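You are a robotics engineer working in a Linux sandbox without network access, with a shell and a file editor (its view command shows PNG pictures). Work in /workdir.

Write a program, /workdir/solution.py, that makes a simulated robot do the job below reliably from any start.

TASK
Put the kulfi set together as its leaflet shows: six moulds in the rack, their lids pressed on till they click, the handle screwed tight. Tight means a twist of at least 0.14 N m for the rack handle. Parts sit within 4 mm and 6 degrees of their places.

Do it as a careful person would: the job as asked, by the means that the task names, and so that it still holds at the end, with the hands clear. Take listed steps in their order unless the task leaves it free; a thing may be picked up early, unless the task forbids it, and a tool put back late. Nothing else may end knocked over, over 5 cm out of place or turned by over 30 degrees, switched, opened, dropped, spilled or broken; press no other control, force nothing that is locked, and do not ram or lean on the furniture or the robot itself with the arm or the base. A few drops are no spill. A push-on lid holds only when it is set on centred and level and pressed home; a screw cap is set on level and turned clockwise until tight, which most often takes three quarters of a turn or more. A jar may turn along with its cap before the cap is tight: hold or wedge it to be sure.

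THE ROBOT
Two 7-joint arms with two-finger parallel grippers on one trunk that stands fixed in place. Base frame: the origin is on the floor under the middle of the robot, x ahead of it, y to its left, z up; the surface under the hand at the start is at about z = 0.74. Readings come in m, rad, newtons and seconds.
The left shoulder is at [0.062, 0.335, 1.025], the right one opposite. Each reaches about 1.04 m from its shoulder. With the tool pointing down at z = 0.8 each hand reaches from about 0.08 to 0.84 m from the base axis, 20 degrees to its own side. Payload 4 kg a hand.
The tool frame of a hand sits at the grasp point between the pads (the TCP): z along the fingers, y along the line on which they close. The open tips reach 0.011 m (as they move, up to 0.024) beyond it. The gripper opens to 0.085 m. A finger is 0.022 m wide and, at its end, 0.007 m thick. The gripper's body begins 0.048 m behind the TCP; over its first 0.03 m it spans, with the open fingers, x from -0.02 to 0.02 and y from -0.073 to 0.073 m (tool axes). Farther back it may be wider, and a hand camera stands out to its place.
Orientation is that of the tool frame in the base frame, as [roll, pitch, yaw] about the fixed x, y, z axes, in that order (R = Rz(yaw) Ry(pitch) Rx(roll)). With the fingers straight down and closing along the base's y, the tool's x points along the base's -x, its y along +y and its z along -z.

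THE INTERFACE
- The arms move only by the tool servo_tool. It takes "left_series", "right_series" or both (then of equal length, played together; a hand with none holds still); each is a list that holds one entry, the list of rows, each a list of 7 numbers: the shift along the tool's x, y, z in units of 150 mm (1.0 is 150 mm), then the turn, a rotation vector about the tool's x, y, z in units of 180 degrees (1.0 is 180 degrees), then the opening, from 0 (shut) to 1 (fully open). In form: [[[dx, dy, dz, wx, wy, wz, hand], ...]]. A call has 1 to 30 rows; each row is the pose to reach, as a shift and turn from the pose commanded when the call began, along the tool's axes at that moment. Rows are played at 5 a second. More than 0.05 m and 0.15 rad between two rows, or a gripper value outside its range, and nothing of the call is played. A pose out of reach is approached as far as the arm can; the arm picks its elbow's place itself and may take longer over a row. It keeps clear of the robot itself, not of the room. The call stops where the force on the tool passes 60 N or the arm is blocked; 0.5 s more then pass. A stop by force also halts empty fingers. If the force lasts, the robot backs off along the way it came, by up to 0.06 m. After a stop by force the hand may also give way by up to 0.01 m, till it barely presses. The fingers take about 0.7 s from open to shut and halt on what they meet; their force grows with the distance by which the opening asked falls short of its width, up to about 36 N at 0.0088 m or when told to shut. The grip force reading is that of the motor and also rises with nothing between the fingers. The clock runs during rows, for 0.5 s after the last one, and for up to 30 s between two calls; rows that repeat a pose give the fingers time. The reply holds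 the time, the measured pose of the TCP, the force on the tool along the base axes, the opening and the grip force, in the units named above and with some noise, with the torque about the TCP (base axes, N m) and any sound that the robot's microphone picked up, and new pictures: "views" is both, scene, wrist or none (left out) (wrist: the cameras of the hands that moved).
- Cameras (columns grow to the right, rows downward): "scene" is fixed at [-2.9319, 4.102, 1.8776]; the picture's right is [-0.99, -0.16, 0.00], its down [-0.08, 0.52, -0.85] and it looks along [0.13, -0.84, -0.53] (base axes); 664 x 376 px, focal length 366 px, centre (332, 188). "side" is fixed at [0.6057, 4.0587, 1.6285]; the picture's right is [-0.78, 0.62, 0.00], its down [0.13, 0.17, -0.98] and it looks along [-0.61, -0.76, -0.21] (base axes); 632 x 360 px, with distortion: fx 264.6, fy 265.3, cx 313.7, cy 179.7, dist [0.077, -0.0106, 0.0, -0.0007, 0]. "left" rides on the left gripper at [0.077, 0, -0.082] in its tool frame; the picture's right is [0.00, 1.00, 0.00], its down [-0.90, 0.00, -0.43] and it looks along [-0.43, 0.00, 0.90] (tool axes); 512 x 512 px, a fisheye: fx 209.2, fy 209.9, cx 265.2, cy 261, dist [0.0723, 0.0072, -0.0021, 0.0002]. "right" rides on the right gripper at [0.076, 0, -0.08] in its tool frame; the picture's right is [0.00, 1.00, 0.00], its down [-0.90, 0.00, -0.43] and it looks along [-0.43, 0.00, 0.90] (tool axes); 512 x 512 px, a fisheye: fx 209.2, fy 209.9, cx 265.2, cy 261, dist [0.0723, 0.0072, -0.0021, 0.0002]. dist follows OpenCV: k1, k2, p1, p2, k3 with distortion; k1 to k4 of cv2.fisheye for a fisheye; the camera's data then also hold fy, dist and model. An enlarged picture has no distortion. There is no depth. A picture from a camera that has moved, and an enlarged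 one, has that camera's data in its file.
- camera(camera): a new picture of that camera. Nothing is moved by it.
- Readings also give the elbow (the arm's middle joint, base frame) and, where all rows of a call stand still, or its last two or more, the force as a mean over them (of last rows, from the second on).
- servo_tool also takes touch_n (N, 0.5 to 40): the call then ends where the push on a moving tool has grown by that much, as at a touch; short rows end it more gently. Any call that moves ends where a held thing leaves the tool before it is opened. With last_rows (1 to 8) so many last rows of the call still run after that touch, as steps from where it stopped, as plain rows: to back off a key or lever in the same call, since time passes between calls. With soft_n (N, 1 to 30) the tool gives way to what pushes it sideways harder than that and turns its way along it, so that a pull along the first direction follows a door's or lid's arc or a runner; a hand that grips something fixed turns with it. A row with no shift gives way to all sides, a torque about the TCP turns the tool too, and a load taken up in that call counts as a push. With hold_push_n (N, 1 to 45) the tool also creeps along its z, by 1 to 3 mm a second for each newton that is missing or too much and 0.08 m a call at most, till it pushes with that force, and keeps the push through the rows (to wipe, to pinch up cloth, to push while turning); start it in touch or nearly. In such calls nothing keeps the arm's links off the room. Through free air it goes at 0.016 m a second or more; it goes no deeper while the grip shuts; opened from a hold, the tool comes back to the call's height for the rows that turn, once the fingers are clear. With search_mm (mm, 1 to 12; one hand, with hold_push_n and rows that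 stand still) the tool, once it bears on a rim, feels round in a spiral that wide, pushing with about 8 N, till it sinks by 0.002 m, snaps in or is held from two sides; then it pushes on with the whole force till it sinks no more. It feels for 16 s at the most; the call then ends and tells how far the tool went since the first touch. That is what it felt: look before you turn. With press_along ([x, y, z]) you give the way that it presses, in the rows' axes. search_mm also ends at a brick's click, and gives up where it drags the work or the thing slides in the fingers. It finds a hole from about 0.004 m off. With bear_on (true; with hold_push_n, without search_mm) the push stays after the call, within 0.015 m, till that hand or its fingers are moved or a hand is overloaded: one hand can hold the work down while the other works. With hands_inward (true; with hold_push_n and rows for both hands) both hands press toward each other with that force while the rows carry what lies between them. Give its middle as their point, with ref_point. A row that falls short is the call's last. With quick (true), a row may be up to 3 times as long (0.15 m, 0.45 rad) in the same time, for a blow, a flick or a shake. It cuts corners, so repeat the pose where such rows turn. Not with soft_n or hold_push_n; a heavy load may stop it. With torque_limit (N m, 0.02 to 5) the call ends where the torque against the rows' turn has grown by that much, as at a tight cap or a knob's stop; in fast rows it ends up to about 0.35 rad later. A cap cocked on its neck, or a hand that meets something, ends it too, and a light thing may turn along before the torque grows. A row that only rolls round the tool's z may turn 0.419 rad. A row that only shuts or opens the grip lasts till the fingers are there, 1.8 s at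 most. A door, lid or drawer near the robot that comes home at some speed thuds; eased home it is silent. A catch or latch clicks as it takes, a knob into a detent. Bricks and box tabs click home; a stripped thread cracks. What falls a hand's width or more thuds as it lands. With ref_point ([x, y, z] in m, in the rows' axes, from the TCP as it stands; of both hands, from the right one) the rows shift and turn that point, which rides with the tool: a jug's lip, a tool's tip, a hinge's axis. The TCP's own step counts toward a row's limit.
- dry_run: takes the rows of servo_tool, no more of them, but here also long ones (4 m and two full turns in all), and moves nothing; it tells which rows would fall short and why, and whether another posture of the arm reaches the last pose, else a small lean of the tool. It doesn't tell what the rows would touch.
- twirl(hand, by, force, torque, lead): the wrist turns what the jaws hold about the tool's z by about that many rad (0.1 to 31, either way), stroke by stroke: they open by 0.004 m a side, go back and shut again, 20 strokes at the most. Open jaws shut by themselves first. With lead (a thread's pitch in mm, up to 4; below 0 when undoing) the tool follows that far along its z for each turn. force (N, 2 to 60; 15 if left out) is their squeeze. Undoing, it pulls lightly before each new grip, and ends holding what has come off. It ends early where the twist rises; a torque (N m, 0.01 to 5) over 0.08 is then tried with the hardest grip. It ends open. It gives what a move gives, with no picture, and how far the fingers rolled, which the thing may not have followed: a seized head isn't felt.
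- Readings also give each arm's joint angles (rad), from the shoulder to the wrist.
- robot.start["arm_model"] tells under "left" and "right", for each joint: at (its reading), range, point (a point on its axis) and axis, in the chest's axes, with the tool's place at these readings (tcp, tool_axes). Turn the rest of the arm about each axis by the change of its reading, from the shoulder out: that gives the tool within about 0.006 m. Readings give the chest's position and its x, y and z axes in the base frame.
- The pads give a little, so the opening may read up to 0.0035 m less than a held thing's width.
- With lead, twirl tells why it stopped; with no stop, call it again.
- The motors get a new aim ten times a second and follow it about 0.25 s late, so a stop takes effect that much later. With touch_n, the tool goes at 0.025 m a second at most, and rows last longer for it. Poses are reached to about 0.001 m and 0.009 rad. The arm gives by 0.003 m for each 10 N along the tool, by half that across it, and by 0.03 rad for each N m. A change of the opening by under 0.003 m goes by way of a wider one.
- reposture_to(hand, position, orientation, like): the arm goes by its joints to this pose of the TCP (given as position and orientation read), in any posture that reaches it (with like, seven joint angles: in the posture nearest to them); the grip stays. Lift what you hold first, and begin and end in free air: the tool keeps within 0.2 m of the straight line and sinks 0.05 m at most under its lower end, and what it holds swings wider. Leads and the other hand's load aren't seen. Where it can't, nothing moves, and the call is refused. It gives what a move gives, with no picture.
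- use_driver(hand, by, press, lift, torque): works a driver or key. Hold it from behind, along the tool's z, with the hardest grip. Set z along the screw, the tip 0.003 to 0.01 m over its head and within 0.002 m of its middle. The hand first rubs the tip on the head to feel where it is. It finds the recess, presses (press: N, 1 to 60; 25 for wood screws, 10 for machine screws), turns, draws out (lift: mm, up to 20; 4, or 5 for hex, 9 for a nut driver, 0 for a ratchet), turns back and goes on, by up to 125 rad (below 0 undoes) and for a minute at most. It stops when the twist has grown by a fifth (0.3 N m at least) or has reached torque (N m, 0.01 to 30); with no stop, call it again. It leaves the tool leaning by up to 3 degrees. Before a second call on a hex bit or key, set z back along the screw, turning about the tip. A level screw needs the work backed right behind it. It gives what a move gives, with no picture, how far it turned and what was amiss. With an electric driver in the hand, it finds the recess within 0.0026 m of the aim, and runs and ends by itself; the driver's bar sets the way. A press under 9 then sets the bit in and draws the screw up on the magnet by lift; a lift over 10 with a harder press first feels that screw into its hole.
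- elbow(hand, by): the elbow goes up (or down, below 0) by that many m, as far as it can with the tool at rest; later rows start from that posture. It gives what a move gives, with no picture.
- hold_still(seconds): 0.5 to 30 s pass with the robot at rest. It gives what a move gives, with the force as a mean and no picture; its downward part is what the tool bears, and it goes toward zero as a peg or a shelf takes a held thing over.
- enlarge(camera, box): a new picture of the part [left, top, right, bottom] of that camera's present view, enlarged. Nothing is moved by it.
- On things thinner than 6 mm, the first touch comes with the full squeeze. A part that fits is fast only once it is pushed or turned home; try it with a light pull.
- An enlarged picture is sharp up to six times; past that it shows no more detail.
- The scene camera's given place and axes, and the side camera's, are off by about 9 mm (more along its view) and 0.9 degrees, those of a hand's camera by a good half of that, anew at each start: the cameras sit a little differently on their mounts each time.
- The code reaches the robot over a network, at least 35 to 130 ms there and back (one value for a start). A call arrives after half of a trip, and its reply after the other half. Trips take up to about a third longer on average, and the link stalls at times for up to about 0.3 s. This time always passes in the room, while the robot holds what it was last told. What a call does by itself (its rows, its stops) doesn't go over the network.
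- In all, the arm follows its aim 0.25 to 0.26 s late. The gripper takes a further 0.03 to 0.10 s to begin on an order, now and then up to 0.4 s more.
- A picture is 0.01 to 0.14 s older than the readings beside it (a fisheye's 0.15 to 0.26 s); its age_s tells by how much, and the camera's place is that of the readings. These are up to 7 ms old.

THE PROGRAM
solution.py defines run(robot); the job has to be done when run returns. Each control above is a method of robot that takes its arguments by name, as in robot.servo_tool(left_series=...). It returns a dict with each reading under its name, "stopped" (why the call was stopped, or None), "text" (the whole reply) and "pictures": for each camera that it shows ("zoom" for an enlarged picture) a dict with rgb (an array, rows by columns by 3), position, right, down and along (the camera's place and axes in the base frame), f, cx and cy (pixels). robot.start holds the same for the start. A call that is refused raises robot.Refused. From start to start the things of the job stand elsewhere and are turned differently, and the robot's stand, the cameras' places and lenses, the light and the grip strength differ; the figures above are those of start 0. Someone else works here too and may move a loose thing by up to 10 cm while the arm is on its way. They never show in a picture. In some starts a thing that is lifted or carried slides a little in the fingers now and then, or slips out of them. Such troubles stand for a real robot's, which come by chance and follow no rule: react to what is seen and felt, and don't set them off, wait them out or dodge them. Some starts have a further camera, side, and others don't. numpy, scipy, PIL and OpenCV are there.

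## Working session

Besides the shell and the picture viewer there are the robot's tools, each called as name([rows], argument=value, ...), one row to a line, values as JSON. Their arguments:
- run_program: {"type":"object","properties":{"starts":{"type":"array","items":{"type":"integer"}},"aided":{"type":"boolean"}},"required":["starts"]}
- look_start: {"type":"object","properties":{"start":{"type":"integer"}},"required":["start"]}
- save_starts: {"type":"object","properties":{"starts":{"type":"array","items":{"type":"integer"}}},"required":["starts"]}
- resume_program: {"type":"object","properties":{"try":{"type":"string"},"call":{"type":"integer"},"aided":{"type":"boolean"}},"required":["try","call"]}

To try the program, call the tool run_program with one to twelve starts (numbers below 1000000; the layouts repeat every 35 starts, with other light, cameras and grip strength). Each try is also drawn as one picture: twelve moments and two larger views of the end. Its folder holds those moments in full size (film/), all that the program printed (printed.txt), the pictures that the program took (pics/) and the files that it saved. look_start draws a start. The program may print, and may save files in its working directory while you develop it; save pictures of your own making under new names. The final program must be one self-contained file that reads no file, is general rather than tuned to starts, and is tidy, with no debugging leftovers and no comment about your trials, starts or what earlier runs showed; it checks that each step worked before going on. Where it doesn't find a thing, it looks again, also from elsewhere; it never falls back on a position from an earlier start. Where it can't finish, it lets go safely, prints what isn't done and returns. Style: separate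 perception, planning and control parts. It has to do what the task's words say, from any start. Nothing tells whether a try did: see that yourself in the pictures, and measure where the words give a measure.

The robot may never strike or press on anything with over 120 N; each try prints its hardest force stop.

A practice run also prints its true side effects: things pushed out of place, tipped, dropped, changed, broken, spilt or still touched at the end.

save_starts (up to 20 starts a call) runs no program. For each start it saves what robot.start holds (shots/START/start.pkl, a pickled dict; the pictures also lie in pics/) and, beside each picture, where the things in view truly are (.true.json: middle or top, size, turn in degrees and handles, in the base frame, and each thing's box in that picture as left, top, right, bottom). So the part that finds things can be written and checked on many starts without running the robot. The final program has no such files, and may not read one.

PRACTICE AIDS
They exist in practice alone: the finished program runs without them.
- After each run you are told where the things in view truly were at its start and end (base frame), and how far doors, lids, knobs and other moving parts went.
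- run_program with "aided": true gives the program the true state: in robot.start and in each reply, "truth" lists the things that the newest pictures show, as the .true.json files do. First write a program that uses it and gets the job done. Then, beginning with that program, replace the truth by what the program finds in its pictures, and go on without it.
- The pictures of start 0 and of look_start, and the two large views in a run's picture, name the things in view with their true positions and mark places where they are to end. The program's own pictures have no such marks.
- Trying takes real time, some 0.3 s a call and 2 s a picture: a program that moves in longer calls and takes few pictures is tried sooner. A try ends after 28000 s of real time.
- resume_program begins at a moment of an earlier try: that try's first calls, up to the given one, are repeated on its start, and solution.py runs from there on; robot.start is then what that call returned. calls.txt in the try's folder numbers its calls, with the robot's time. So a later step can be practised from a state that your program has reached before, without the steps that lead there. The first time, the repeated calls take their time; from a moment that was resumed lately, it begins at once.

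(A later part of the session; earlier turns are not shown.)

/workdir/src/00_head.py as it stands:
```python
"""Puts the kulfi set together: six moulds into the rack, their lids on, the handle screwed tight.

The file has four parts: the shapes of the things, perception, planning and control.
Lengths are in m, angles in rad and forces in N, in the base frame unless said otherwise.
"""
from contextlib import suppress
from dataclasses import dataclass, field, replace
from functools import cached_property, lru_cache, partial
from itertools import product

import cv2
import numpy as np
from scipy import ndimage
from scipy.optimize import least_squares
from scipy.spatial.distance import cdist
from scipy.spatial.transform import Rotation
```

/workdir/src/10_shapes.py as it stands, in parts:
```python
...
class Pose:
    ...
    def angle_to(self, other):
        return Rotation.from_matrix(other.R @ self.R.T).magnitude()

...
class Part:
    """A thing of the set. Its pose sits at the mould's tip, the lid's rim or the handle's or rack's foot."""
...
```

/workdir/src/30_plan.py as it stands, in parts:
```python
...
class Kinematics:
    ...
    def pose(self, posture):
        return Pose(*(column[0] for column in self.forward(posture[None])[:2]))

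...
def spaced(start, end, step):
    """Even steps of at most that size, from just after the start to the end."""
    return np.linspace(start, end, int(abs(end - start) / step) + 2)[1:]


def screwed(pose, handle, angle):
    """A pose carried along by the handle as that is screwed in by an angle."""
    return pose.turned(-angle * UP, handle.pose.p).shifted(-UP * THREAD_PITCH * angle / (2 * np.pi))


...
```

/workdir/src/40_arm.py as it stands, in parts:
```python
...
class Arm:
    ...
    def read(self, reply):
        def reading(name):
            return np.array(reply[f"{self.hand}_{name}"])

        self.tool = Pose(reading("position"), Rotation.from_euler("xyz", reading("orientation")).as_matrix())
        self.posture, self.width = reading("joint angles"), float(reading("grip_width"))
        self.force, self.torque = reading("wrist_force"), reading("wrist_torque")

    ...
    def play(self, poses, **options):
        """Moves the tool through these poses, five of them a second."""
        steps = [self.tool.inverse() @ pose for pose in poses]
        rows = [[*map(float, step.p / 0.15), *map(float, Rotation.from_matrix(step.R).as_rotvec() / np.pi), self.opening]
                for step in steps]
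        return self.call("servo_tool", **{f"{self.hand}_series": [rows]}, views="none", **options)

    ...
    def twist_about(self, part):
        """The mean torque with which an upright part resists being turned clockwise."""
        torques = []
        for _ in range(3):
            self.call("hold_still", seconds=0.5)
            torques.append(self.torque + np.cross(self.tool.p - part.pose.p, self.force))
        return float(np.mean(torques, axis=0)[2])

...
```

```bash
cd /workdir; cat src/50_job.py
```

```text
PARKED = {"right": np.array([0, -0.15, 0, 1.9, 0, 1.3, 0]), "left": np.array([0.3, -0.15, 0, 1.9, 0, 1.3, 0])}
SURVEY_SPOTS = {"right": [(0.44, -0.36), (0.76, -0.36), (0.76, -0.12)],
                "left": [(0.44, -0.12), (0.42, 0.12), (0.74, 0.12)]}


class Robot:
    """The two arms and what they know of the scene: getting about and looking."""

    def __init__(self, robot):
        self.arms = [Arm(robot, hand) for hand in HANDS]
        self.scene = Scene()
        self.calibrated = set()
        self.setbacks = 0       # mishaps in the present step; the more there were, the more the plans are varied
        self.alarmed = False    # whether a thing near the hand's way was found moved since the last grip
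        self.random = np.random.default_rng(0)

    # ------------------------------------------------------------ getting about

    def other(self, arm):
        return self.arms[1 - self.arms.index(arm)]

    def whim(self):
        return 0.5 * min(self.setbacks, 4) * self.random.random()

    def planner(self, arm, width=None, load=None, without=None, alone=True):
        """A planner for the arm; alone, it takes the other arm to be parked."""
        other = self.other(arm)
        balls = other.kinematics.envelope(PARKED[other.hand] if alone else other.posture, other.width)
        return Planner(arm.kinematics, arm.posture, Space(self.scene, balls, without),
                       arm.width if width is None else width, load or arm.load, self.whim)

    def rise(self, arm):
        """Lifts the hand above all things, and lets go of what it isn't meant to carry."""
        if arm.load is None and arm.opening == 0:
            arm.set_fingers(arm.width + 0.009)
        above = self.planner(arm).raised(arm.tool)
        if above.p[2] > arm.tool.p[2] + 0.01:
            arm.glide(above)

    def travel(self, arm, posture):
        self.rise(arm)
        route = self.planner(arm, alone=False).route(posture, self.random)
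        if route is None:
            raise Mishap(f"the {arm.hand} arm has no free way")
        for leg in route:
            arm.swing(leg)

    def park(self, arm):
        if np.abs(arm.posture - PARKED[arm.hand]).max() > 0.1:
            self.travel(arm, PARKED[arm.hand])

    def go(self, arm, approach, alone=True):
        """Brings the arm to the approach's hover; alone, with the other arm out of its way."""
        if approach is None:
            raise Mishap(f"the {arm.hand} arm can't get where it is needed")
        if alone:
            self.park(self.other(arm))
        self.travel(arm, approach.posture)
        arm.call("hold_still", seconds=0.5)

    def descend(self, arm, planner, goal, offset):
        """Brings the tool to that offset from a goal, provided that the way on to the goal is free."""
        above = goal.shifted(offset)
        if not planner.can_follow(arm.posture, [above, goal]):
            raise Mishap(f"the way down isn't free for the {arm.hand} hand")
        arm.reach(above)

    # ------------------------------------------------------------ looking

    def overview(self):
        """Whole pictures from above all parts of the table; after a mishap, from other places."""
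        views, stray = [], 0.04 * (self.setbacks > 0)
        for arm in sorted(self.arms, key=lambda arm: -np.abs(arm.posture - PARKED[arm.hand]).max()):
            for spot in SURVEY_SPOTS[arm.hand] + self.random.uniform(-stray, stray, (3, 2)):
                approach = self.planner(arm).best(viewpoints(np.array([*spot, TABLE]), 0.31, slant_cost=8))
                if approach:
                    self.go(arm, approach)
                    views.append(arm.look())
        return views

    def locate_rack(self, views):
        rack = find_rack(views, self.scene.rack or Rack(standing("rack", 0, 0, np.pi / 2)))
        self.scene.rack = rack or self.scene.rack
        return rack is not None

    def calibrate(self):
        """Measures how each hand's camera sits on its mount, from several views of the bare rack."""
        views = [arm.first_view for arm in self.arms]
        self.scene.wall = self.scene.wall or find_wall(views)
        if (self.setbacks or not self.locate_rack(views)) and not self.locate_rack(self.overview()):
            raise Mishap("the rack isn't to be seen")
        for arm in [arm for arm in self.arms if arm not in self.calibrated]:
            middle, views = self.scene.rack.plate.along(PLATE_HEIGHT), []
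            for approach in varied_approaches(self.planner(arm), middle, 4):
                self.go(arm, approach)
                views.append(arm.look(middle, 0.115))
            mount, plate, support = calibrate(views, self.scene.rack.plate)
            print("   mount", arm.hand, mount * 1000, plate.pose.p, support)  # dev
            if support < 0.5:
                raise Mishap(f"the {arm.hand} camera's views of the rack don't agree")
            arm.mount, self.scene.rack = mount, Rack(plate)
            self.calibrated.add(arm)

    def survey(self):
        """Finds all things anew."""
        scene, views = self.scene, self.overview()
        scene.wall = find_wall(views) or scene.wall or NEAREST_WALL
        scene.leaflet = find_leaflet(views) or scene.leaflet
        if not self.locate_rack(views):
            raise Mishap("the rack isn't to be seen")
        if self.setbacks:
            self.inspect_rack()
        scene.loose = find_loose(views, scene, [arm.load for arm in self.arms if arm.load])
        scene.clutter = find_clutter(views, scene)
        print("   survey", scene.wall, scene.rack.plate.pose.p, [(p.name, p.middle.round(3).tolist()) for p in scene.loose], len(scene.clutter))  # dev

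    def inspect_rack(self):
        """Looks down on the rack with an empty hand to see what it holds."""
        arm = min(self.arms, key=lambda arm: (arm.load is not None, -np.abs(arm.posture - PARKED[arm.hand]).max()))
        self.rise(arm)
        arm.set_fingers(1)
        self.go(arm, self.planner(arm).best(viewpoints(self.scene.rack.plate.along(LID_SEAT), 0.25, slant_cost=8)))
        view = self.measure_rack(arm)
        self.scene.rack = read_rack(view, self.scene.rack)

    def check_surroundings(self, arm, spot):
        """Makes sure that no thing of the set near the spot has been moved since the survey."""
        moved = None if self.alarmed else first_moved(arm.look(), self.scene, spot)
        if moved:
            self.alarmed = True
            raise Mishap(f"the {moved.name} is no longer where it was")

    def measure_rack(self, arm):
        view = arm.look(self.scene.rack.plate.along(0.07), 0.11)
        rack, support = refit_rack([view], self.scene.rack, 0.004)
        print("   rack", round(support, 2), ((rack.plate.pose.p - self.scene.rack.plate.pose.p) * 1000).round(1), np.degrees(rack.plate.pose.angle_to(self.scene.rack.plate.pose)).round(1))  # dev
        if support < SEEN:
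            raise Mishap("the rack is no longer where it was")
        self.scene.rack = rack
        return view

    def measure_seat(self, arm, kind, hole):
        """The mould or lid in a hole as it really sits."""
        view = arm.look(self.scene.rack.seat("mould", hole).along(MOULD_LENGTH), 0.035)
        part, support = refit_seat(view, self.scene.rack, kind, hole)
        print("   seat", kind, hole, round(support, 2), ((part.along(0.08 if kind == "mould" else 0) - self.scene.rack.seat(kind, hole).along(0.08 if kind == "mould" else 0)) * 1000).round(1))  # dev
        if support < SEEN:
            raise Mishap(f"no {kind} is to be seen in its hole")
        return part

    def measure_load(self, arm):
        load = refit_load(arm.look(arm.held().middle, 0.03 if arm.load.kind == "lid" else 0.05))
        if load is None:
            raise Mishap(f"the {arm.load.name} can't be made out in the {arm.hand} hand")
        arm.load = load


TIGHT, TWIST = 0.14, 0.22    # the least twist on the handle, and the one aimed at, in N m
PATIENCE = 8                 # so many mishaps in one step end the job


class Job(Robot):
    """The steps of the leaflet."""

    def __init__(self, robot):
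        super().__init__(robot)
        self.clicked = set()    # the holes whose lids have been pressed home
        self.placings = 0       # how often it was tried to place the present load
        self.twist = 0.0

    # ------------------------------------------------------------ fetching

    def plan_place(self, arm, load):
        grasp = GRASPS[load.kind]
        return self.planner(arm, grasp.ajar, load).best(place_goals(load, places_for(self.scene.rack, load)), grasp.stand_off)

    def plan_pick(self, name):
        """The arm, the part of that name and the approach that serve best; a grip that also does for placing is best."""
        parts, options = [part for part in self.scene.loose if part.name == name], []
        for arm in self.arms if parts else []:
            grasp = GRASPS[parts[0].kind]
            places = {slant: self.plan_place(arm, load_at(parts[0], slant)) for slant in grasp.slants}
            costs = {slant: grasp.slants[slant] + (min(place.cost, 4) if place else 5) for slant, place in places.items()}
            for part in parts:
                planner = self.planner(arm, grasp.opening(), without=part)
                options.append((arm, part, planner.best(pick_goals(part, costs), PICK_STAND_OFF)))
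        options = [option for option in options if option[2]]
        if not options:
            raise Mishap(f"no {name} is within reach" if parts else f"no {name} is to be seen")
        return min(options, key=lambda option: option[2].cost + self.whim())

    def pick(self, arm, part, approach):
        slant, closing = approach.choice
        print(f"{arm.hand} picks {part.name} at", part.middle.round(3), "slant", slant, "tilt", np.degrees(np.arcsin(closing[2])).round(), "cost", round(approach.cost, 2))  # dev
        self.rise(arm)
        arm.set_fingers(GRASPS[part.kind].opening(closing))
        self.go(arm, approach)
        self.check_surroundings(arm, part.middle)
        covers = [other for other in self.scene.parts() if other is not part]
        seen, support = refit([arm.look(part.middle, 0.06)], part, 0.008, covers)
        print("   part", round(support, 2), ((seen.middle - part.middle) * 1000).round(1))  # dev
        if support < SEEN:
            raise Mishap(f"the {part.name} is no longer where it was")
        closing = seen.pose.R @ part.pose.R.T @ closing
        goal, _ = grip_on(seen, slant, closing)
        self.descend(arm, self.planner(arm, without=part), goal, 0.04 * upward(closing))
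        arm.reach(goal)
        arm.grip(part)
        self.scene.loose.remove(part)
        arm.load, self.placings, self.alarmed = seen.moved(goal.inverse()), 0, False
        arm.glide(goal.shifted(0.04 * upward(closing)))
        arm.glide(self.planner(arm).raised(approach.hover))

    def put_down(self, arm):
        """Lays the load on a free spot, from where it can be gripped in a better way."""
        planner = self.planner(arm, GRASPS[arm.load.kind].ajar)
        goals = place_goals(arm.load, resting_places(planner.space, arm.load))
        approach = planner.best(((tool.shifted(0.003 * UP), cost + 8 * abs(tool.R[2, 1]) - tool.axis[2], choice)
                                 for tool, cost, choice in goals if tool.axis[2] < -0.6), PICK_STAND_OFF)
        self.go(arm, approach)
        print("   put down at", approach.goal.p.round(3), round(approach.cost, 2))  # dev
        self.check_surroundings(arm, approach.goal.p)
        self.descend(arm, planner, approach.goal, 0.02 * UP)
        arm.press(approach.goal.shifted(-0.004 * UP), 1.5)
        self.scene.loose.append(arm.load.moved(approach.goal.shifted(-0.003 * UP)))
        self.withdraw(arm, approach.hover)

    def withdraw(self, arm, hover):
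        arm.release()
        arm.glide(arm.tool.shifted(0.03 * upward(arm.tool.R[:, 1])))
        arm.glide(hover)

    # ------------------------------------------------------------ putting together

    def add(self, name):
        """Puts a part of that name into its place, or gets one step nearer to that."""
        arm = next((arm for arm in self.arms if arm.load), None)
        if arm is None:
            arm, part, approach = self.plan_pick(name)
            self.pick(arm, part, approach)
        self.placings += 1
        if arm.load.name == name and self.placings <= 3:
            self.measure_load(arm)
            if approach := self.plan_place(arm, arm.load):
                put = {"mould": self.put_mould, "lid": self.put_lid, "handle": self.put_handle}[arm.load.kind]
                return put(arm, approach, self.line_up(arm, approach))
        self.put_down(arm)

    def line_up(self, arm, approach):
        """Brings the load just over its place on the rack, and returns the tool's goal."""
        kind, hole = arm.load.kind, approach.choice
        self.go(arm, approach)
        self.measure_rack(arm)
        place = self.scene.rack.seat(kind, hole)
        if kind == "lid":
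            mouth = self.measure_seat(arm, "mould", hole).along(LID_SEAT - MOULD_SEAT)
            place = place.moved(Pose((mouth - place.pose.p) * [1, 1, 0]))
        self.measure_load(arm)
        goal = corrected(approach.goal, arm.load, place)
        self.descend(arm, self.planner(arm), goal, (0.065 if kind == "mould" else 0.02) * UP)
        return goal

    def put_mould(self, arm, approach, goal):
        reply = arm.glide(goal.shifted(0.002 * UP), touch_n=4)
        print("   in", bool(reply["stopped"]), ((arm.tool.p - goal.p) * 1000).round(1), arm.force)  # dev
        if arm.tool.p[2] > goal.p[2] + 0.025:
            raise Mishap("the mould didn't go into its hole")
        self.scene.rack = self.scene.rack.filled(approach.choice, "mould")
        self.withdraw(arm, approach.hover)
        self.measure_seat(arm, "mould", approach.choice)

    def put_lid(self, arm, approach, goal):
        arm.reach(goal.shifted(0.012 * UP))
        if any(arm.press(goal.shifted(-0.004 * UP), force) for force in (12, 8)):
            self.clicked.add(approach.choice)
        elif arm.tool.p[2] > goal.p[2] + 0.004:
            raise Mishap(f"the {arm.load.name} didn't go over its mould")
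        print("   press", approach.choice in self.clicked, ((arm.tool.p - goal.p) * 1000).round(1), arm.force)  # dev
        self.scene.rack = self.scene.rack.filled(approach.choice, "lid")
        self.withdraw(arm, approach.hover)
        self.measure_seat(arm, "lid", approach.choice)

    def touch_lid(self, arm, goals):
        """Sets the fingertips on a lid from the best of these goals, and returns the approach taken."""
        self.rise(arm)
        arm.set_fingers(PRESSING_WIDTH)
        approach = self.planner(arm).best(goals, 0.06)
        self.go(arm, approach)
        before = self.scene.rack.plate.pose
        self.measure_rack(arm)
        goal = self.scene.rack.plate.pose @ before.inverse() @ approach.goal
        self.descend(arm, self.planner(arm), goal, 0.01 * UP)
        return replace(approach, goal=goal.shifted(-PRESSING_GAP * UP))

    def press_home(self, hole):
        """Presses a lid that hasn't clicked with the fingertips; one that was home already sits low and stays silent."""
        lid = self.scene.rack.seat("lid", hole)
        arm = min((arm for arm in self.arms if arm.load is None),
                  key=lambda arm: np.linalg.norm(lid.middle - arm.kinematics.shoulder) + 0.3 * self.whim())
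        approach = self.touch_lid(arm, ((tool, 3 * lean, None) for tool, lean in press_goals(lid)))
        clicked = arm.press(approach.goal.shifted(-0.01 * UP), 25)
        height = arm.tool.p[2] - approach.goal.p[2]
        print("   press home", hole, clicked, round(height * 1000, 1), arm.force)  # dev
        arm.glide(approach.hover)
        if not clicked and abs(height) > 0.002:
            raise Mishap(f"the {lid.name} doesn't click")
        self.clicked.add(hole)

    def put_handle(self, arm, approach, goal):
        arm.reach(goal.shifted(0.008 * UP))
        print("   over stud", ((arm.tool.p - goal.p) * 1000).round(1))  # dev
        arm.press(goal.shifted(-0.003 * UP), 3)
        print("   stud", ((arm.tool.p - goal.p) * 1000).round(1), arm.force)  # dev
        if arm.tool.p[2] > goal.p[2] + 0.0025:
            raise Mishap("the handle didn't go onto its stud")
        self.scene.rack = replace(self.scene.rack, handle=self.scene.rack.seat("handle"))
        self.withdraw(arm, approach.hover)

    def screw(self):
        """Screws the handle tight with one hand while the other holds the rack down."""
        arm, holder = self.arms[::-1 if self.setbacks % 3 == 2 else 1]
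        hold = self.touch_lid(holder, holding_goals(self.scene.rack))
        holder.press(hold.goal.shifted(-0.005 * UP), 3)
        reply = holder.play([holder.tool] * 8, hold_push_n=12, bear_on=True, press_along=(-UP @ holder.tool.R).tolist())
        print("   hold", ((holder.tool.p - hold.goal.p) * 1000).round(1), holder.force, holder.tool.axis, reply["stopped"])  # dev
        self.rise(arm)
        arm.set_fingers(GRASPS["handle"].ajar)
        handle = self.scene.rack.handle
        approach = plan_stroke(self.planner(arm, without=handle, alone=False), handle)
        self.go(arm, approach, alone=False)
        slant, closing, sweep = approach.choice
        print("   stroke", approach.choice)  # dev
        self.measure_rack(arm)
        start, _ = grip_on(self.scene.rack.handle, slant, closing)
        self.descend(arm, self.planner(arm, without=self.scene.rack.handle, alone=False), start, 0.03 * UP)
        arm.reach(start)
        while True:
            angle = self.stroke(arm, sweep)
            if self.twist >= TIGHT:
                break
            if angle < sweep / 2 or self.scene.rack.thread_left() < -4 * np.pi:
                raise Mishap("the handle doesn't get tight")
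            start, _ = grip_on(self.scene.rack.handle, slant, closing)
            arm.play([screwed(start, self.scene.rack.handle, back) for back in [*spaced(angle, 0, 0.13), 0]])
        arm.glide(arm.tool.shifted(0.04 * UP))
        holder.glide(hold.hover)

    def stroke(self, arm, sweep):
        """Grips the handle, turns it by up to the sweep, slowly near the thread's end, and lets go. Returns the angle."""
        rack = self.scene.rack
        arm.grip(rack.handle)
        start, angle, self.twist = arm.tool, 0.0, 0.0
        print("   grip", ((start.place(0.013 * UP) - rack.handle.along(0.074)) * 1000).round(1), arm.force, arm.torque, arm.width)  # dev
        for _ in range(10):
            free = rack.thread_left() - 2 - angle
            if free > 0.3 and self.twist < 0.05:
                steps, limit = spaced(angle, min(sweep, angle + free), 0.13), 0.08
            else:
                steps, limit = spaced(angle, sweep, 0.02)[:30], TWIST - self.twist
            reply = arm.play([screwed(start, rack.handle, step) for step in steps], torque_limit=limit)
            angle, self.twist = arm.tool.angle_to(start), arm.twist_about(rack.handle)
            print("   turn", round(limit, 2), round(angle, 2), "left", round(rack.thread_left() - angle, 2), bool(reply["stopped"]), reply.get("heard"), "twist", round(self.twist, 3), arm.force, reply[self.other(arm).hand + "_wrist_force"])  # dev
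            if angle > sweep - 0.05 or self.twist > TWIST - 0.03:
                break
        self.scene.rack = replace(rack, handle=replace(rack.handle, pose=screwed(rack.handle.pose, rack.handle, angle)))
        arm.set_fingers(GRASPS["handle"].ajar)
        return angle

    # ------------------------------------------------------------ the whole

    def left_to_do(self):
        """The steps that aren't done yet, in the leaflet's order, as (words, action)."""
        rack = self.scene.rack or Rack(None)
        self.clicked &= {hole for hole, content in enumerate(rack.holes) if content == "lid"}
        steps = [("put a mould in", partial(self.add, "mould"))] * rack.holes.count("")
        for hole in sorted(set(range(6)) - self.clicked, key=lambda hole: (hole % 3, rack.holes[hole] != "lid")):
            name = f"{COLOURS[hole % 3]} lid"
            if rack.holes[hole] == "lid":
                steps.append((f"press a {name} home", partial(self.press_home, hole)))
            else:
                steps.append((f"put a {name} on", partial(self.add, name)))
        steps += [("put the handle on", partial(self.add, "handle"))] * (rack.handle is None)
        return steps + [("screw the handle tight", self.screw)] * (rack.handle is None or self.twist < TIGHT)

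    def work(self):
        """Takes stock and then does what is left to do."""
        for arm in self.arms:
            self.rise(arm)
        if len(self.calibrated) < len(self.arms):
            self.calibrate()
        self.survey()
        while steps := self.left_to_do():
            steps[0][1]()
            if len(self.left_to_do()) < len(steps):
                self.setbacks = 0

    def leave(self):
        """Puts down what is still held and takes the hands away."""
        for arm in self.arms:
            with suppress(Mishap):
                self.rise(arm)
        for arm in self.arms:
            with suppress(Mishap):
                if arm.load:
                    self.put_down(arm)
                self.park(arm)


def run(robot):
    job, mishaps = Job(robot), 0
    while job.left_to_do() and job.setbacks < PATIENCE and mishaps < 5 * PATIENCE:
        try:
            job.work()
        except Mishap as mishap:
            print(f"Looking again, since {mishap}.")
            job.setbacks, mishaps = job.setbacks + 1, mishaps + 1
    job.leave()
    undone = [words for words, _ in job.left_to_do()]
    print(f"Not done: {'; '.join(undone)}." if undone else f"Done; the handle was tightened with {job.twist:.2f} N m.")
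```

```bash
cd /workdir; cat mk.sh; cat dev/wrap.py dev/lib.py dev/fake.py dev/f1.py dev/f4.py dev/sub.py; ls runs | tail -20; tail -30 runs/014_start10/printed.txt; sed -n 530,560p runs/014_start10/calls.txt | cut -c1-200
```

```text
#!/bin/bash
# development build: sources plus the logging wrapper
cat src/*.py dev/wrap.py > solution.py && python -m py_compile solution.py && wc -l solution.py


# ---- development only
_run = run
def run(robot):
    import pickle, time
    np.set_printoptions(precision=4, suppress=True, linewidth=170)
    log = []
    def pack(r):
        r = dict(r)
        if r.get('pictures'):
            r['pictures'] = {k: dict(p, rgb=cv2.imencode('.png', p['rgb'])[1].tobytes()) for k, p in r['pictures'].items() if k not in ('scene', 'side')}
        return r
    class Proxy:
        start, Refused = robot.start, robot.Refused
        def __getattr__(self, name):
            def call(**a):
                try: r = getattr(robot, name)(**a)
                except robot.Refused as e:
                    log.append((name, a, str(e))); raise
                pics = r.get('pictures') or {}
                pic = pics.get('zoom') or pics.get(a.get('camera')); keep.append(pic)
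                log.append((name, a, pack(r), id(pic))); return r
            return call
    def spy(name):
        f = globals()[name]
        def plain(x):
            if isinstance(x, View): return ('view', next(i for i in range(len(log) - 1, -1, -1) if log[i][3:] == (id(x.picture),)) if x.picture.get('rgb') is not None and any(l[3:] == (id(x.picture),) for l in log) else 0, x.mount, x.table, plain(x.load), x.tool.p, x.tool.R, x.width)
            if isinstance(x, Part): return ('part', x.kind, x.pose.p, x.pose.R, x.colour)
            if isinstance(x, Rack): return ('rack', plain(x.plate), x.holes, plain(x.handle))
            if isinstance(x, Scene): return ('scene', x.wall, x.leaflet and (x.leaflet.p, x.leaflet.R), plain(x.rack), plain(x.loose), x.clutter)
            if isinstance(x, (list, tuple)): return [plain(y) for y in x]
            return x
        def g(*a):
            before = plain(a); r = f(*a); log.append(('spy', name, (before, plain(r)))); return r
        globals()[name] = g
    keep = []
    for name in ('refit', 'refit_load', 'refit_rack', 'refit_seat', 'find_rack', 'find_loose', 'calibrate'): spy(name)
    log.append(('start', {}, pack(robot.start)))
    t0 = time.time(); c0 = time.process_time()
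    try: _run(Proxy())
    finally:
        pickle.dump(log, open('log.pkl', 'wb')); print('real %.0f s, cpu %.0f s' % (time.time() - t0, time.process_time() - c0))
import glob,pickle,sys,json,time,os
import numpy as np
np.set_printoptions(precision=4,suppress=True,linewidth=170)
sys.path.insert(0,'/workdir/dev')
from sheet import sheet
for _f in sorted(glob.glob('/workdir/src/*.py')):
    exec(compile(open(_f).read(),_f,'exec'))
def mkview(r,hand,mount=np.zeros(6),key=None):
    pics=r['pictures']; pic=pics[key] if key else pics.get('zoom') or pics[hand]
    return View(pic,np.asarray(mount),Pose(np.array(r[hand+'_position']),Rotation.from_euler('xyz',r[hand+'_orientation']).as_matrix()),r[hand+'_grip_width'])
def draw(v,P,col=(0,0,255),im=None,k=1,text=None):
    if im is None: im=cv2.resize(v.picture['rgb'][...,::-1],None,fx=k,fy=k,interpolation=cv2.INTER_CUBIC).copy()
    for u in (v.project(P)+.5)*k-.5:
        if np.all(np.abs(u)<5000): cv2.circle(im,(int(u[0]*16),int(u[1]*16)),12,col,-1,cv2.LINE_AA,4)
    if text: cv2.putText(im,text,(4,16),0,0.55,(0,255,255),1,cv2.LINE_AA)
    return im
def truth_of(s):
    T={}
    for f in glob.glob(f'/workdir/shots/{s}/pics/*.true.json'):
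        for t in json.load(open(f))['things']: T[(t['name'],tuple(t['centre']))]=t
    return list(T.values())
def start_views(s):
    st=pickle.load(open(f'/workdir/shots/{s}/start.pkl','rb')); return [mkview(st,h) for h in HANDS]
def load_log(d):
    import glob
    d=d if os.path.isdir(d) else glob.glob(f'/workdir/runs/{d}')[0]
    L=pickle.load(open(d+'/log.pkl','rb'))
    L=[l[:3] for l in L]; last={}
    for n,a,r in L:
        if isinstance(r,dict):
            for k,v in last.items(): r.setdefault(k,v)
            last={k:v for k,v in r.items() if k.startswith(('left_','right_'))}
    for n,a,r in L:
        if isinstance(r,dict):
            for p in (r.get('pictures') or {}).values(): p['rgb']=cv2.imdecode(np.frombuffer(p['rgb'],np.uint8),1)
    return L
def load_survey(d):
    V,M,w=pickle.load(open(glob.glob(f'/workdir/runs/{d}')[0]+'/survey.pkl','rb'))
    L=load_log(d); hands=[a['camera'] for n,a,r in L if n=='camera'][-len(V):]
    return [View(p,M[HANDS.index(h)],Pose(tp,tR),wd) for (p,tp,tR,wd),h in zip(V,hands)],w
def spies(L,name):
    def back(x):
        if isinstance(x,tuple) and x and isinstance(x[0],str):
            if x[0]=='view':
                n,a,r=L[x[1]]; pics=r['pictures']; pic=pics.get('zoom') or pics[a.get('camera') or min(HANDS,key=lambda h:np.linalg.norm(np.array(r[h+'_position'])-x[5]))]
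                v=View(pic,x[2],Pose(x[5],x[6]),x[7],x[3],back(x[4])); v.index=x[1]; return v
            if x[0]=='part': return Part(x[1],Pose(x[2],x[3]),x[4])
            if x[0]=='rack': return Rack(back(x[1]),x[2],back(x[3]))
            if x[0]=='scene': return Scene(x[1],x[2] and Pose(*x[2]),back(x[3]),back(x[4]),x[5])
        if isinstance(x,list): return [back(y) for y in x]
        return x
    return [(back(r[0]),back(r[1])) for n,a,r in L if n=='spy' and a==name]
def mosaic(ims,cols=4,size=400,out='dev/a.png'):
    ims=[cv2.resize(i,(size,size),interpolation=cv2.INTER_AREA) for i in ims]
    ims+=[np.zeros_like(ims[0])]*(-len(ims)%cols)
    cv2.imwrite('/workdir/'+out,np.vstack([np.hstack(ims[i:i+cols]) for i in range(0,len(ims),cols)]))
"""kinematic stand-in for planning tests"""
from lib import *
class Fake:
    class Refused(Exception): pass
    def __init__(s,n):
        s.start=pickle.load(open(f'/workdir/shots/{n}/start.pkl','rb')); s.r={k:v for k,v in s.start.items() if k!='pictures'}; s.r['stopped']=None; s.r['text']=''
        s.K={h:Kinematics(s.start['arm_model'][h],np.array(s.start['chest position'])) for h in HANDS}; s.t=0; s.n=0
    def setq(s,h,q):
        P=s.K[h].pose(q); s.r[h+'_joint angles']=q; s.r[h+'_position']=P.p; s.r[h+'_orientation']=Rotation.from_matrix(P.R).as_euler('xyz')
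    def reposture_to(s,hand,position,orientation,like):
        s.t+=1+2.9*np.abs(np.array(like)-s.r[hand+'_joint angles']).max(); s.n+=1; s.setq(hand,np.array(like)); return dict(s.r)
    def hold_still(s,seconds): s.t+=seconds; return dict(s.r)
    def servo_tool(s,views=None,left_series=None,right_series=None,**k):
        for h,ser in (('left',left_series),('right',right_series)):
            if not ser: continue
            q=np.array(s.r[h+'_joint angles']); P=s.K[h].pose(q); assert len(ser[0])<=30
            for row in ser[0]:
                row=np.array(row); q,m=s.K[h].settle(q[None],P@Pose(row[:3]*.15,turn(row[3:6]*np.pi))); q=q[0]
                if m[0]>2e-3 or s.K[h].slack(q)<0.02: print('   !! short',h,m,s.K[h].slack(q))
            s.setq(h,q); s.r[h+'_grip_width']=max(row[6]*0.085,getattr(s,'thing',0) if row[6]==0 else 0); s.t+=.5+.2*len(ser[0]); s.n+=1
        return dict(s.r)
    def camera(s,camera): return dict(s.r,pictures=s.start['pictures'])
    def enlarge(s,camera,box): return dict(s.r,pictures={'zoom':s.start['pictures'][camera]})
"""offline dry run of the planning with perfect perception"""
from fake import *
import lib
def true_scene(n):
    T=truth_of(n); sc=Scene()
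    V=start_views(n); sc.wall=find_wall(V)
    seen=set()
    for t in T:
        c=t['centre']; nm=t['name']
        if nm=='kulfi rack': sc.rack=Rack(standing('rack',c[0],c[1],np.pi/2+wrap(6*np.radians(t['yaw'])-3*np.pi)/6))
        elif nm=='kulfi mould':
            sc.loose.append(lying('mould',c[0],c[1],np.radians(t['yaw']-90)))
        elif nm.endswith('mould lid'): sc.loose.append(standing('lid',c[0],c[1],colour=nm.split()[0]))
        elif 'handle' in nm and 'rack' in nm: sc.loose.append(standing('handle',c[0],c[1]))
        elif nm=='kulfi leaflet': sc.leaflet=Pose(np.array([*c[:2],TABLE]),turn(np.radians(t['yaw']+90)*UP))@Pose(np.array([-0.098,0,0]))
    if sc.leaflet is None: sc.leaflet=Pose(np.array([max([0.8,sc.rack.plate.pose.p[0]+0.15]+[p.middle[0]+(0.075 if p.kind=='mould' else 0.05) for p in sc.loose if abs(p.middle[1]+0.15)<0.24]),-0.15,TABLE]))
    if 'handle' in missing(sc,[]): sc.loose.append(standing('handle',0.4,0.2))
    return sc
class Dry(Job):
    def check_surroundings(s,*a): pass
    def measure_rack(s,*a): pass
    def measure_load(s,*a): pass
    def measure_seat(s,arm,kind,hole): return s.scene.rack.seat(kind,hole)
    def calibrate(s): pass
    def survey(s): pass
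lib.refit=lambda views,part,reach,covers=(): (part,1.0)
_grip=Arm.grip
def grip(s,part): s.robot.thing=GRASPS[part.kind].width; _grip(s,part)
Arm.grip=grip
_glide=Arm.glide
def glide(s,goal,**k):
    if k.get('touch_n') in (12,3): goal=goal.shifted(0.004*UP)
    r=_glide(s,goal,**k); r['heard']='snap'; return r
Arm.glide=glide
Arm.twist_about=lambda s,part: 0.22*bool(J.scene.rack.thread_left()<1)
if __name__=='__main__':
  for n in map(int,sys.argv[1:]):
    R=Fake(n); J=j=Dry(R); j.scene=true_scene(n); t=time.time()
    print('== start',n,j.scene.rack.plate.pose.p,missing(j.scene,[]))
    try: j.work()
    except Mishap as m: print('MISHAP',m)
    print('sim %.0f s, calls %d, cpu %.0f'%(R.t,R.n,time.time()-t))
from f1 import *
import f1
for n in map(int,sys.argv[1:]):
    R=Fake(n); f1.J=j=Dry(R); j.scene=true_scene(n); t=time.time()
    j.scene.loose=[]; j.scene.rack=replace(j.scene.rack,holes=('lid',)*6,handle=j.scene.rack.seat('handle')); j.clicked=set(range(6))
    print('== start',n,j.scene.rack.plate.pose.p)
    try: j.work()
    except Mishap as m: print('MISHAP',m)
    print('holder x',j.arms[1].tool.R[:,0],j.arms[1].posture.round(1),'sim %.0f s, calls %d, cpu %.0f'%(R.t,R.n,time.time()-t))
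def sub(path, pairs):
    s=open(path).read()
    for a,b in pairs:
        if isinstance(a,tuple):
            i=s.index(a[0]); j=s.index(a[1],i) if a[1] else len(s); s=s[:i]+b+s[j:]
        else:
            assert a in s,a
            s=s.replace(a,b)
    open(path,'w').write(s)
008_start2
009_start2
010_start2
011_start2
012_start0
012_start1
012_start10
012_start12
012_start19
012_start3
012_start7
012_start8
013_start1
013_start10
013_start4
013_start7
014_start1
014_start10
014_start4
014_start7
   turn 0.08 3.0 left 37.21 False None twist -0.021 [ 0.2 -1.2  0.1] [-0.5, 0.9, 12.8]
   grip [-0.  -1.   0.3] [-3.4 -0.2  0.3] [0.03 0.06 0.02] 0.032
   turn 0.08 3.0 left 34.21 False None twist 0.013 [ 1.4 -2.5  0.2] [-0.7, 1.6, 12.4]
   grip [ 0.3 -0.  -0. ] [-2.3 -0.2  0.9] [0.03 0.08 0.01] 0.0316
   turn 0.08 3.01 left 31.2 False None twist 0.033 [ 0.  -2.7  3.6] [-0.8, 0.9, 11.2]
   grip [ 0.6  0.3 -1.6] [-2.1 -0.1  0.2] [ 0.01  0.13 -0.01] 0.0317
   turn 0.08 3.0 left 28.2 False None twist -0.012 [ 0.9  1.  -0.3] [0.1, 1.5, 12.0]
   grip [ 0.2  0.5 -0.2] [ 2.8  0.1 -0.6] [ 0.   -0.11 -0.01] 0.0315
   turn 0.08 3.01 left 25.19 False None twist 0.011 [ 0.2 -4.   2.2] [-0.1, 1.2, 12.0]
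   grip [0.7 2.6 1. ] [ 2.4 -0.4  1. ] [ 0.   -0.04 -0.02] 0.0316
   turn 0.08 3.0 left 22.19 False None twist 0.006 [ 0.4 -1.2  3.3] [-1.0, 1.0, 11.4]
   grip [-0.6 -1.1 -0.9] [-1.7  0.5  0. ] [0.04 0.05 0.02] 0.032
   turn 0.08 3.0 left 19.19 False None twist 0.021 [-0.5 -4.3 -0.7] [-0.1, 1.1, 12.3]
   grip [1.2 2.4 0.4] [ 2.6 -0.7  0.4] [-0.01 -0.1   0.02] 0.0314
   turn 0.08 3.0 left 16.19 False None twist -0.015 [ 0.8 -4.2  0.2] [-0.2, 1.5, 11.5]
   grip [0.5 3.9 0.4] [1.  0.3 2.2] [-0.04 -0.05 -0.01] 0.0314
   turn 0.08 3.0 left 13.19 False None twist -0.016 [-0.5 -3.4  0.1] [-0.1, 1.0, 11.8]
   grip [-0.7 -0.8 -1.3] [-1.5  0.3  0.1] [0.03 0.06 0.01] 0.0317
   turn 0.08 3.0 left 10.19 False None twist 0.004 [-2.4 -3.3 -0.5] [-0.3, 0.5, 12.1]
   grip [ 1.5 -0.7  1.2] [ 3.7 -0.1 -0.2] [-0.06 -0.06  0.04] 0.0313
   turn 0.08 3.0 left 7.18 False None twist 0.002 [ 1.7 -4.2  1.2] [-1.5, 0.4, 11.1]
   grip [ 0.1  3.1 -0.1] [ 2.4 -0.1  1.9] [-0.02 -0.08 -0.03] 0.0316
   turn 0.08 3.0 left 4.18 False None twist 0.026 [-2.  -5.2  3.8] [-0.8, 1.9, 11.6]
   grip [ 1.   5.  -1.6] [-2.8 -1.2  0.2] [ 0.01  0.05 -0.01] 0.0317
   turn 0.08 2.18 left 2.0 False None twist -0.013 [ 0.1 -3.6 -1. ] [-0.5, 0.8, 12.5]
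   turn 0.23 2.78 left 1.41 False None twist 0.104 [-1.9 -5.   0.6] [0.3, 1.9, 11.3]
   turn 0.12 2.83 left 1.36 True None twist -0.004 [ 1.3 -1.9  0.2] [-0.3, 1.6, 11.8]
   turn 0.22 2.99 left 1.2 False None twist 0.195 [ 0.  -3.7 -1.2] [-0.4, 1.6, 12.4]
Done; the handle was tightened with 0.19 N m.
real 1304 s, cpu 164 s
530 1101.7 s hold_still
531 1102.7 s hold_still
532 1103.7 s hold_still
533 1105.7 s servo_tool
534 1111.3 s servo_tool
535 1112.4 s servo_tool
536 1116.4 s servo_tool
537 1117.4 s hold_still
538 1118.5 s hold_still
539 1119.5 s hold_still
540 1126.9 s servo_tool
541 1127.9 s hold_still
542 1129.0 s hold_still
543 1130.0 s hold_still
544 1131.4 s servo_tool
545 1132.5 s hold_still
546 1133.5 s hold_still
547 1134.5 s hold_still
548 1138.1 s servo_tool
549 1139.1 s hold_still
550 1140.2 s hold_still
551 1141.2 s hold_still
552 1142.4 s servo_tool
553 1143.5 s servo_tool
554 1144.9 s servo_tool
555 1151.3 s reposture_to
556 1154.7 s reposture_to
557 1157.4 s reposture_to
```

View /workdir/start0/pics/000_right.png

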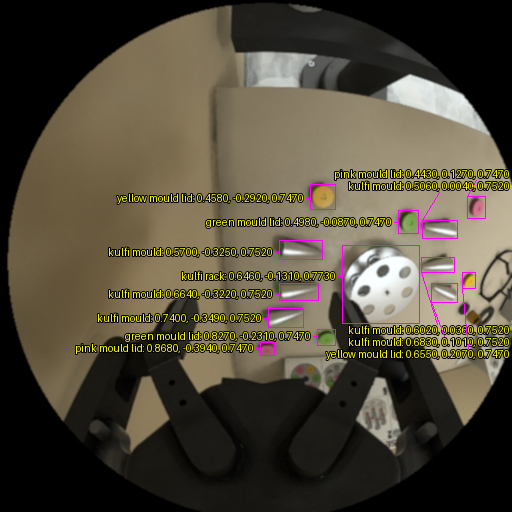

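```bash
cd /workdir; cat > dev/e4.py <<'EOF'

def run(robot):
    np.set_printoptions(precision=3, suppress=True, linewidth=170)
    class A(Arm):
        def __init__(s, robot, hand):
            s.robot, s.hand, s.load, s.opening = robot, hand, None, 0.0
            s.read(robot.start)
    arm = A(robot, 'right')
    handle = Part('handle', Pose(np.array([0.6488, -0.0855, 0.794])))
    start = arm.tool
    print(start.p, arm.width)
    a = 0.0
    for k in range(24):
        steps = spaced(a, a + (0.3 if k == 0 else 0.05), 0.025); a = steps[-1]
        r = arm.play([screwed(start, handle, s) for s in steps])
        t0 = (arm.torque + np.cross(arm.tool.p - handle.pose.p, arm.force))[2]
        tw = arm.twist_about(handle)
        print(round(a, 2), round(arm.tool.angle_to(start), 3), 'twist', round(t0, 3), round(tw, 3), r.get('heard'), r['stopped'], arm.force, r['left_wrist_force'], r['left_wrist_torque'])
    print(r['text'])
EOF
cat src/00_head.py src/10_shapes.py src/20_view.py src/25_find.py src/30_plan.py src/40_arm.py dev/e4.py > solution.py
```

```text
(no output)
```

resume_program(try="014_start10", call=539, aided=true)

```text
start 10: the program ran to its end; ended at 1230 s after 96 calls; force stops 0; side effects: kulfi lid is still touched; kulfi handle is still touched; picture: runs/015_start10/film.png
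truly, at the start (base frame, m): kulfi rack middle [0.719, -0.122, 0.773], turned -79.0 degrees; kulfi mould middle [0.638, 0.072, 0.752], turned 157.0 degrees; kulfi mould middle [0.519, -0.252, 0.752], turned -38.0 degrees; kulfi mould middle [0.701, 0.043, 0.752], turned 161.0 degrees; kulfi mould middle [0.649, -0.296, 0.752], turned -29.0 degrees; kulfi mould middle [0.799, 0.079, 0.752], turned 144.0 degrees; kulfi mould middle [0.741, -0.296, 0.752], turned 9.0 degrees; green mould lid middle [0.542, 0.041, 0.747], turned -60.0 degrees; yellow mould lid middle [0.893, -0.411, 0.747], turned -68.0 degrees; pink mould lid middle [0.641, 0.185, 0.747], turned 129.0 degrees; green mould lid middle [0.507, -0.049, 0.747], turned -132.0 degrees; yellow mould lid middle [0.534, 0.145, 0.747], turned 34.0 degrees; pink mould lid middle [0.564, -0.427, 0.747], turned 14.0 degrees; rack handle middle [0.858, -0.164, 0.783], turned -19.0 degrees; pan support middle [0.695, 0.38, 0.766], turned -90.0 degrees; crown cover middle [0.815, 0.255, 0.747], turned -90.0 degrees
truly, at the end (base frame, m): kulfi rack middle [0.646, -0.086, 0.773], turned -89.0 degrees; kulfi mould middle [0.695, -0.057, 0.787], turned -31.0 degrees; kulfi mould middle [0.696, -0.113, 0.787], turned 60.0 degrees; kulfi mould middle [0.644, -0.028, 0.787], turned -48.0 degrees; kulfi mould middle [0.648, -0.144, 0.787], turned 2.0 degrees; kulfi mould middle [-0.358, -0.416, 0.012], turned 166.0 degrees; kulfi mould middle [0.596, -0.114, 0.787], turned -28.0 degrees; green mould lid middle [0.648, -0.144, 0.829], turned -134.0 degrees; yellow mould lid middle [0.879, -0.41, 0.747], turned -78.0 degrees; pink mould lid middle [0.695, -0.057, 0.829], turned 117.0 degrees; green mould lid middle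 [0.642, -0.027, 0.829], turned -119.0 degrees; yellow mould lid middle [0.696, -0.113, 0.829], turned 51.0 degrees; pink mould lid middle [0.596, -0.114, 0.829], turned 61.0 degrees; rack handle middle [0.646, -0.086, 0.837], turned -18.0 degrees; crown cover middle [0.815, 0.255, 0.747], turned -90.0 degrees; kulfi leaflet middle [1.026, -0.079, 0.873], turned -91.0 degrees
one [-1.1 -5.8 -0.7] [-0.2, 1.1, 12.1] [-0.2, 0.01, 0.03]
0.65 0.643 twist 0.089 0.094 None None [-1.1 -4.9  0.7] [-0.2, 1.1, 12.0] [-0.2, -0.05, 0.01]
0.7 0.703 twist 0.148 0.12 None None [ 2.1 -3.5  2.2] [0.0, 1.1, 11.4] [-0.15, -0.03, -0.02]
0.75 0.747 twist 0.175 0.148 None None [-1.5 -4.6  2.2] [-0.9, 1.1, 12.2] [-0.17, -0.02, 0.0]
0.8 0.799 twist 0.188 0.109 None None [-1.  -3.1  2.4] [-0.8, 0.9, 11.4] [-0.13, -0.03, -0.01]
0.85 0.851 twist 0.251 0.188 None None [-1.7 -4.8  1.8] [0.0, 1.0, 11.7] [-0.2, -0.01, -0.01]
0.9 0.9 twist 0.229 0.212 None None [-1.3 -3.7  2.3] [-1.4, 1.3, 11.8] [-0.2, -0.05, 0.02]
0.95 0.949 twist 0.285 0.205 None None [-0.2 -3.3  4.4] [-0.6, 0.8, 11.5] [-0.16, -0.02, -0.03]
1.0 1.001 twist 0.269 0.214 None None [-0.2 -3.3  3.2] [-0.4, 1.5, 11.2] [-0.15, -0.02, -0.01]
1.05 1.041 twist 0.46 0.428 None None [-1.9 -4.   2.9] [-1.3, 2.1, 12.1] [-0.16, -0.07, -0.01]
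1.1 1.099 twist 0.618 0.509 None None [-2.2 -2.1  3.8] [0.3, 1.3, 12.0] [-0.17, -0.06, -0.03]
1.15 1.148 twist 0.578 0.49 None None [-2.4 -0.5  3.7] [0.5, 0.6, 11.2] [-0.16, -0.11, 0.03]
1.2 1.195 twist 0.726 0.538 None None [-3.5  0.   4.7] [0.1, 0.9, 11.4] [-0.13, -0.18, 0.06]
1.25 1.255 twist 0.577 0.495 None None [-3.5  0.8  5.4] [1.6, 1.8, 11.5] [-0.15, -0.17, 0.07]
1.3 1.296 twist 0.501 0.465 None None [-3.5  0.6  4.1] [0.8, 1.6, 10.6] [-0.11, -0.16, 0.08]
1.35 1.355 twist 0.36 0.387 None None [-1.4  1.9  2.9] [1.9, 1.9, 10.3] [-0.12, -0.21, 0.11]
1.4 1.399 twist 0.408 0.335 None None [-1.5  2.3  2.9] [2.1, 2.2, 12.7] [-0.12, -0.17, 0.05]
1.45 1.448 twist 0.45 0.413 None None [-3.1  1.3  5.1] [1.3, 1.6, 10.7] [-0.12, -0.2, 0.04]
t: 1226.9
left_position: [0.6332, -0.0011, 0.8566]
left_orientation: [-3.117, -1.145, -1.318]
left_wrist_force: [1.3, 1.6, 10.7]
left_still pressing with: 12
left_wrist_torque: [-0.12, -0.2, 0.04]
left_grip_width: 0.0107
left_grip_force: 1.2
left_joint angles: [-0.501, 1.466, -1.262, 1.639, 0.524, 0.204, 1.035]
left_elbow: [0.4197, 0.537, 1.0769]
right_position: [0.6423, -0.0901, 0.8791]
right_orientation: [-3.136, 0.0, -2.32]
right_wrist_force: [-4.5, 1.4, 5.5]
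right_wrist_torque: [0.13, 0.16, 0.48]
right_grip_width: 0.0315
right_grip_force: 39.9
right_joint angles: [0.604, 0.934, 0.522, 0.995, -0.422, 1.304, -2.477]
right_elbow: [0.3438, -0.1418, 1.2747]
right joints allow a turn about the tool's z of: [0.698, -6.109]
chest position: [-0.0006, 0.0001, 1.0248]
chest axes: [[1.0, 0.0, 0.0004], [0.0, 1.0, -0.0001], [-0.0004, 0.0001, 1.0]]
```

```bash
cd /workdir; cat runs/015_start10/printed.txt | head -12; ls runs/015_start10 runs/015_start10/film runs/014_start10; grep -n "picks\|Looking\|put down" runs/014_start10/printed.txt
```

```text
[ 0.652 -0.092  0.88 ] 0.0316
0.3 0.299 twist 0.018 0.03 None None [-1.4 -4.  -0.3] [-0.8, 1.2, 11.9] [-0.19, -0.03, -0.02]
0.35 0.352 twist 0.051 -0.001 None None [ 0.9 -4.1  0.1] [-1.1, 2.1, 11.9] [-0.16, -0.03, 0.0]
0.4 0.403 twist 0.043 0.037 None None [ 1.3 -2.6  0.4] [-0.7, 1.3, 12.3] [-0.13, 0.0, 0.01]
0.45 0.448 twist 0.018 -0.022 None None [ 2.6 -4.2 -0.5] [-0.4, 0.3, 13.3] [-0.18, -0.02, 0.0]
0.5 0.5 twist 0.037 0.008 None None [ 1.5 -4.1  0.4] [-1.3, 0.9, 12.3] [-0.23, -0.02, -0.02]
0.55 0.553 twist 0.038 -0.018 None None [ 0.1 -5.5  0.5] [-0.9, 1.0, 10.9] [-0.19, 0.01, -0.02]
0.6 0.598 twist 0.081 0.016 None None [-1.1 -5.8 -0.7] [-0.2, 1.1, 12.1] [-0.2, 0.01, 0.03]
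0.65 0.643 twist 0.089 0.094 None None [-1.1 -4.9  0.7] [-0.2, 1.1, 12.0] [-0.2, -0.05, 0.01]
0.7 0.703 twist 0.148 0.12 None None [ 2.1 -3.5  2.2] [0.0, 1.1, 11.4] [-0.15, -0.03, -0.02]
0.75 0.747 twist 0.175 0.148 None None [-1.5 -4.6  2.2] [-0.9, 1.1, 12.2] [-0.17, -0.02, 0.0]
0.8 0.799 twist 0.188 0.109 None None [-1.  -3.1  2.4] [-0.8, 0.9, 11.4] [-0.13, -0.03, -0.01]
runs/014_start10:
calls.txt
film
film.png
log.pkl
pics
printed.txt
solution.py

runs/015_start10:
calls.txt
film
film.png
printed.txt
solution.py

runs/015_start10/film:
00_0s.png
01_41s.png
02_87s.png
03_131s.png
04_192s.png
05_291s.png
06_409s.png
07_570s.png
08_783s.png
09_922s.png
10_1081s.png
11_1230s.png
5:Looking again, since the left camera's views of the rack don't agree.
18:left picks mould at [0.638 0.072 0.752] slant 64 tilt -0.0 cost 1.18
25:right picks mould at [ 0.512 -0.254  0.752] slant 64 tilt -0.0 cost 0.84
33:right picks mould at [ 0.649 -0.296  0.752] slant 72 tilt -0.0 cost 1.11
36:Looking again, since reposture_to was refused: it found no way there; nothing moved.
52:left picks mould at [0.702 0.042 0.752] slant 64 tilt 0.0 cost 1.38
59:right picks mould at [ 0.742 -0.296  0.752] slant 72 tilt 10.0 cost 2.44
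66:left picks mould at [0.799 0.078 0.752] slant 72 tilt -17.0 cost 3.13
73:right picks green lid at [0.541 0.041 0.747] slant 0 tilt 0.0 cost 1.11
81:right picks green lid at [ 0.507 -0.048  0.747] slant 0 tilt 0.0 cost 1.2
89:right picks yellow lid at [0.534 0.145 0.747] slant 0 tilt 0.0 cost 0.58
97:right picks yellow lid at [ 0.892 -0.411  0.747] slant 20 tilt 0.0 cost 2.38
105:left picks pink lid at [0.64  0.185 0.747] slant 10 tilt 0.0 cost 0.97
113:right picks pink lid at [ 0.563 -0.427  0.747] slant 0 tilt 0.0 cost 2.1
121:right picks handle at [ 0.858 -0.165  0.783] slant 20 tilt 0.0 cost 0.87
```

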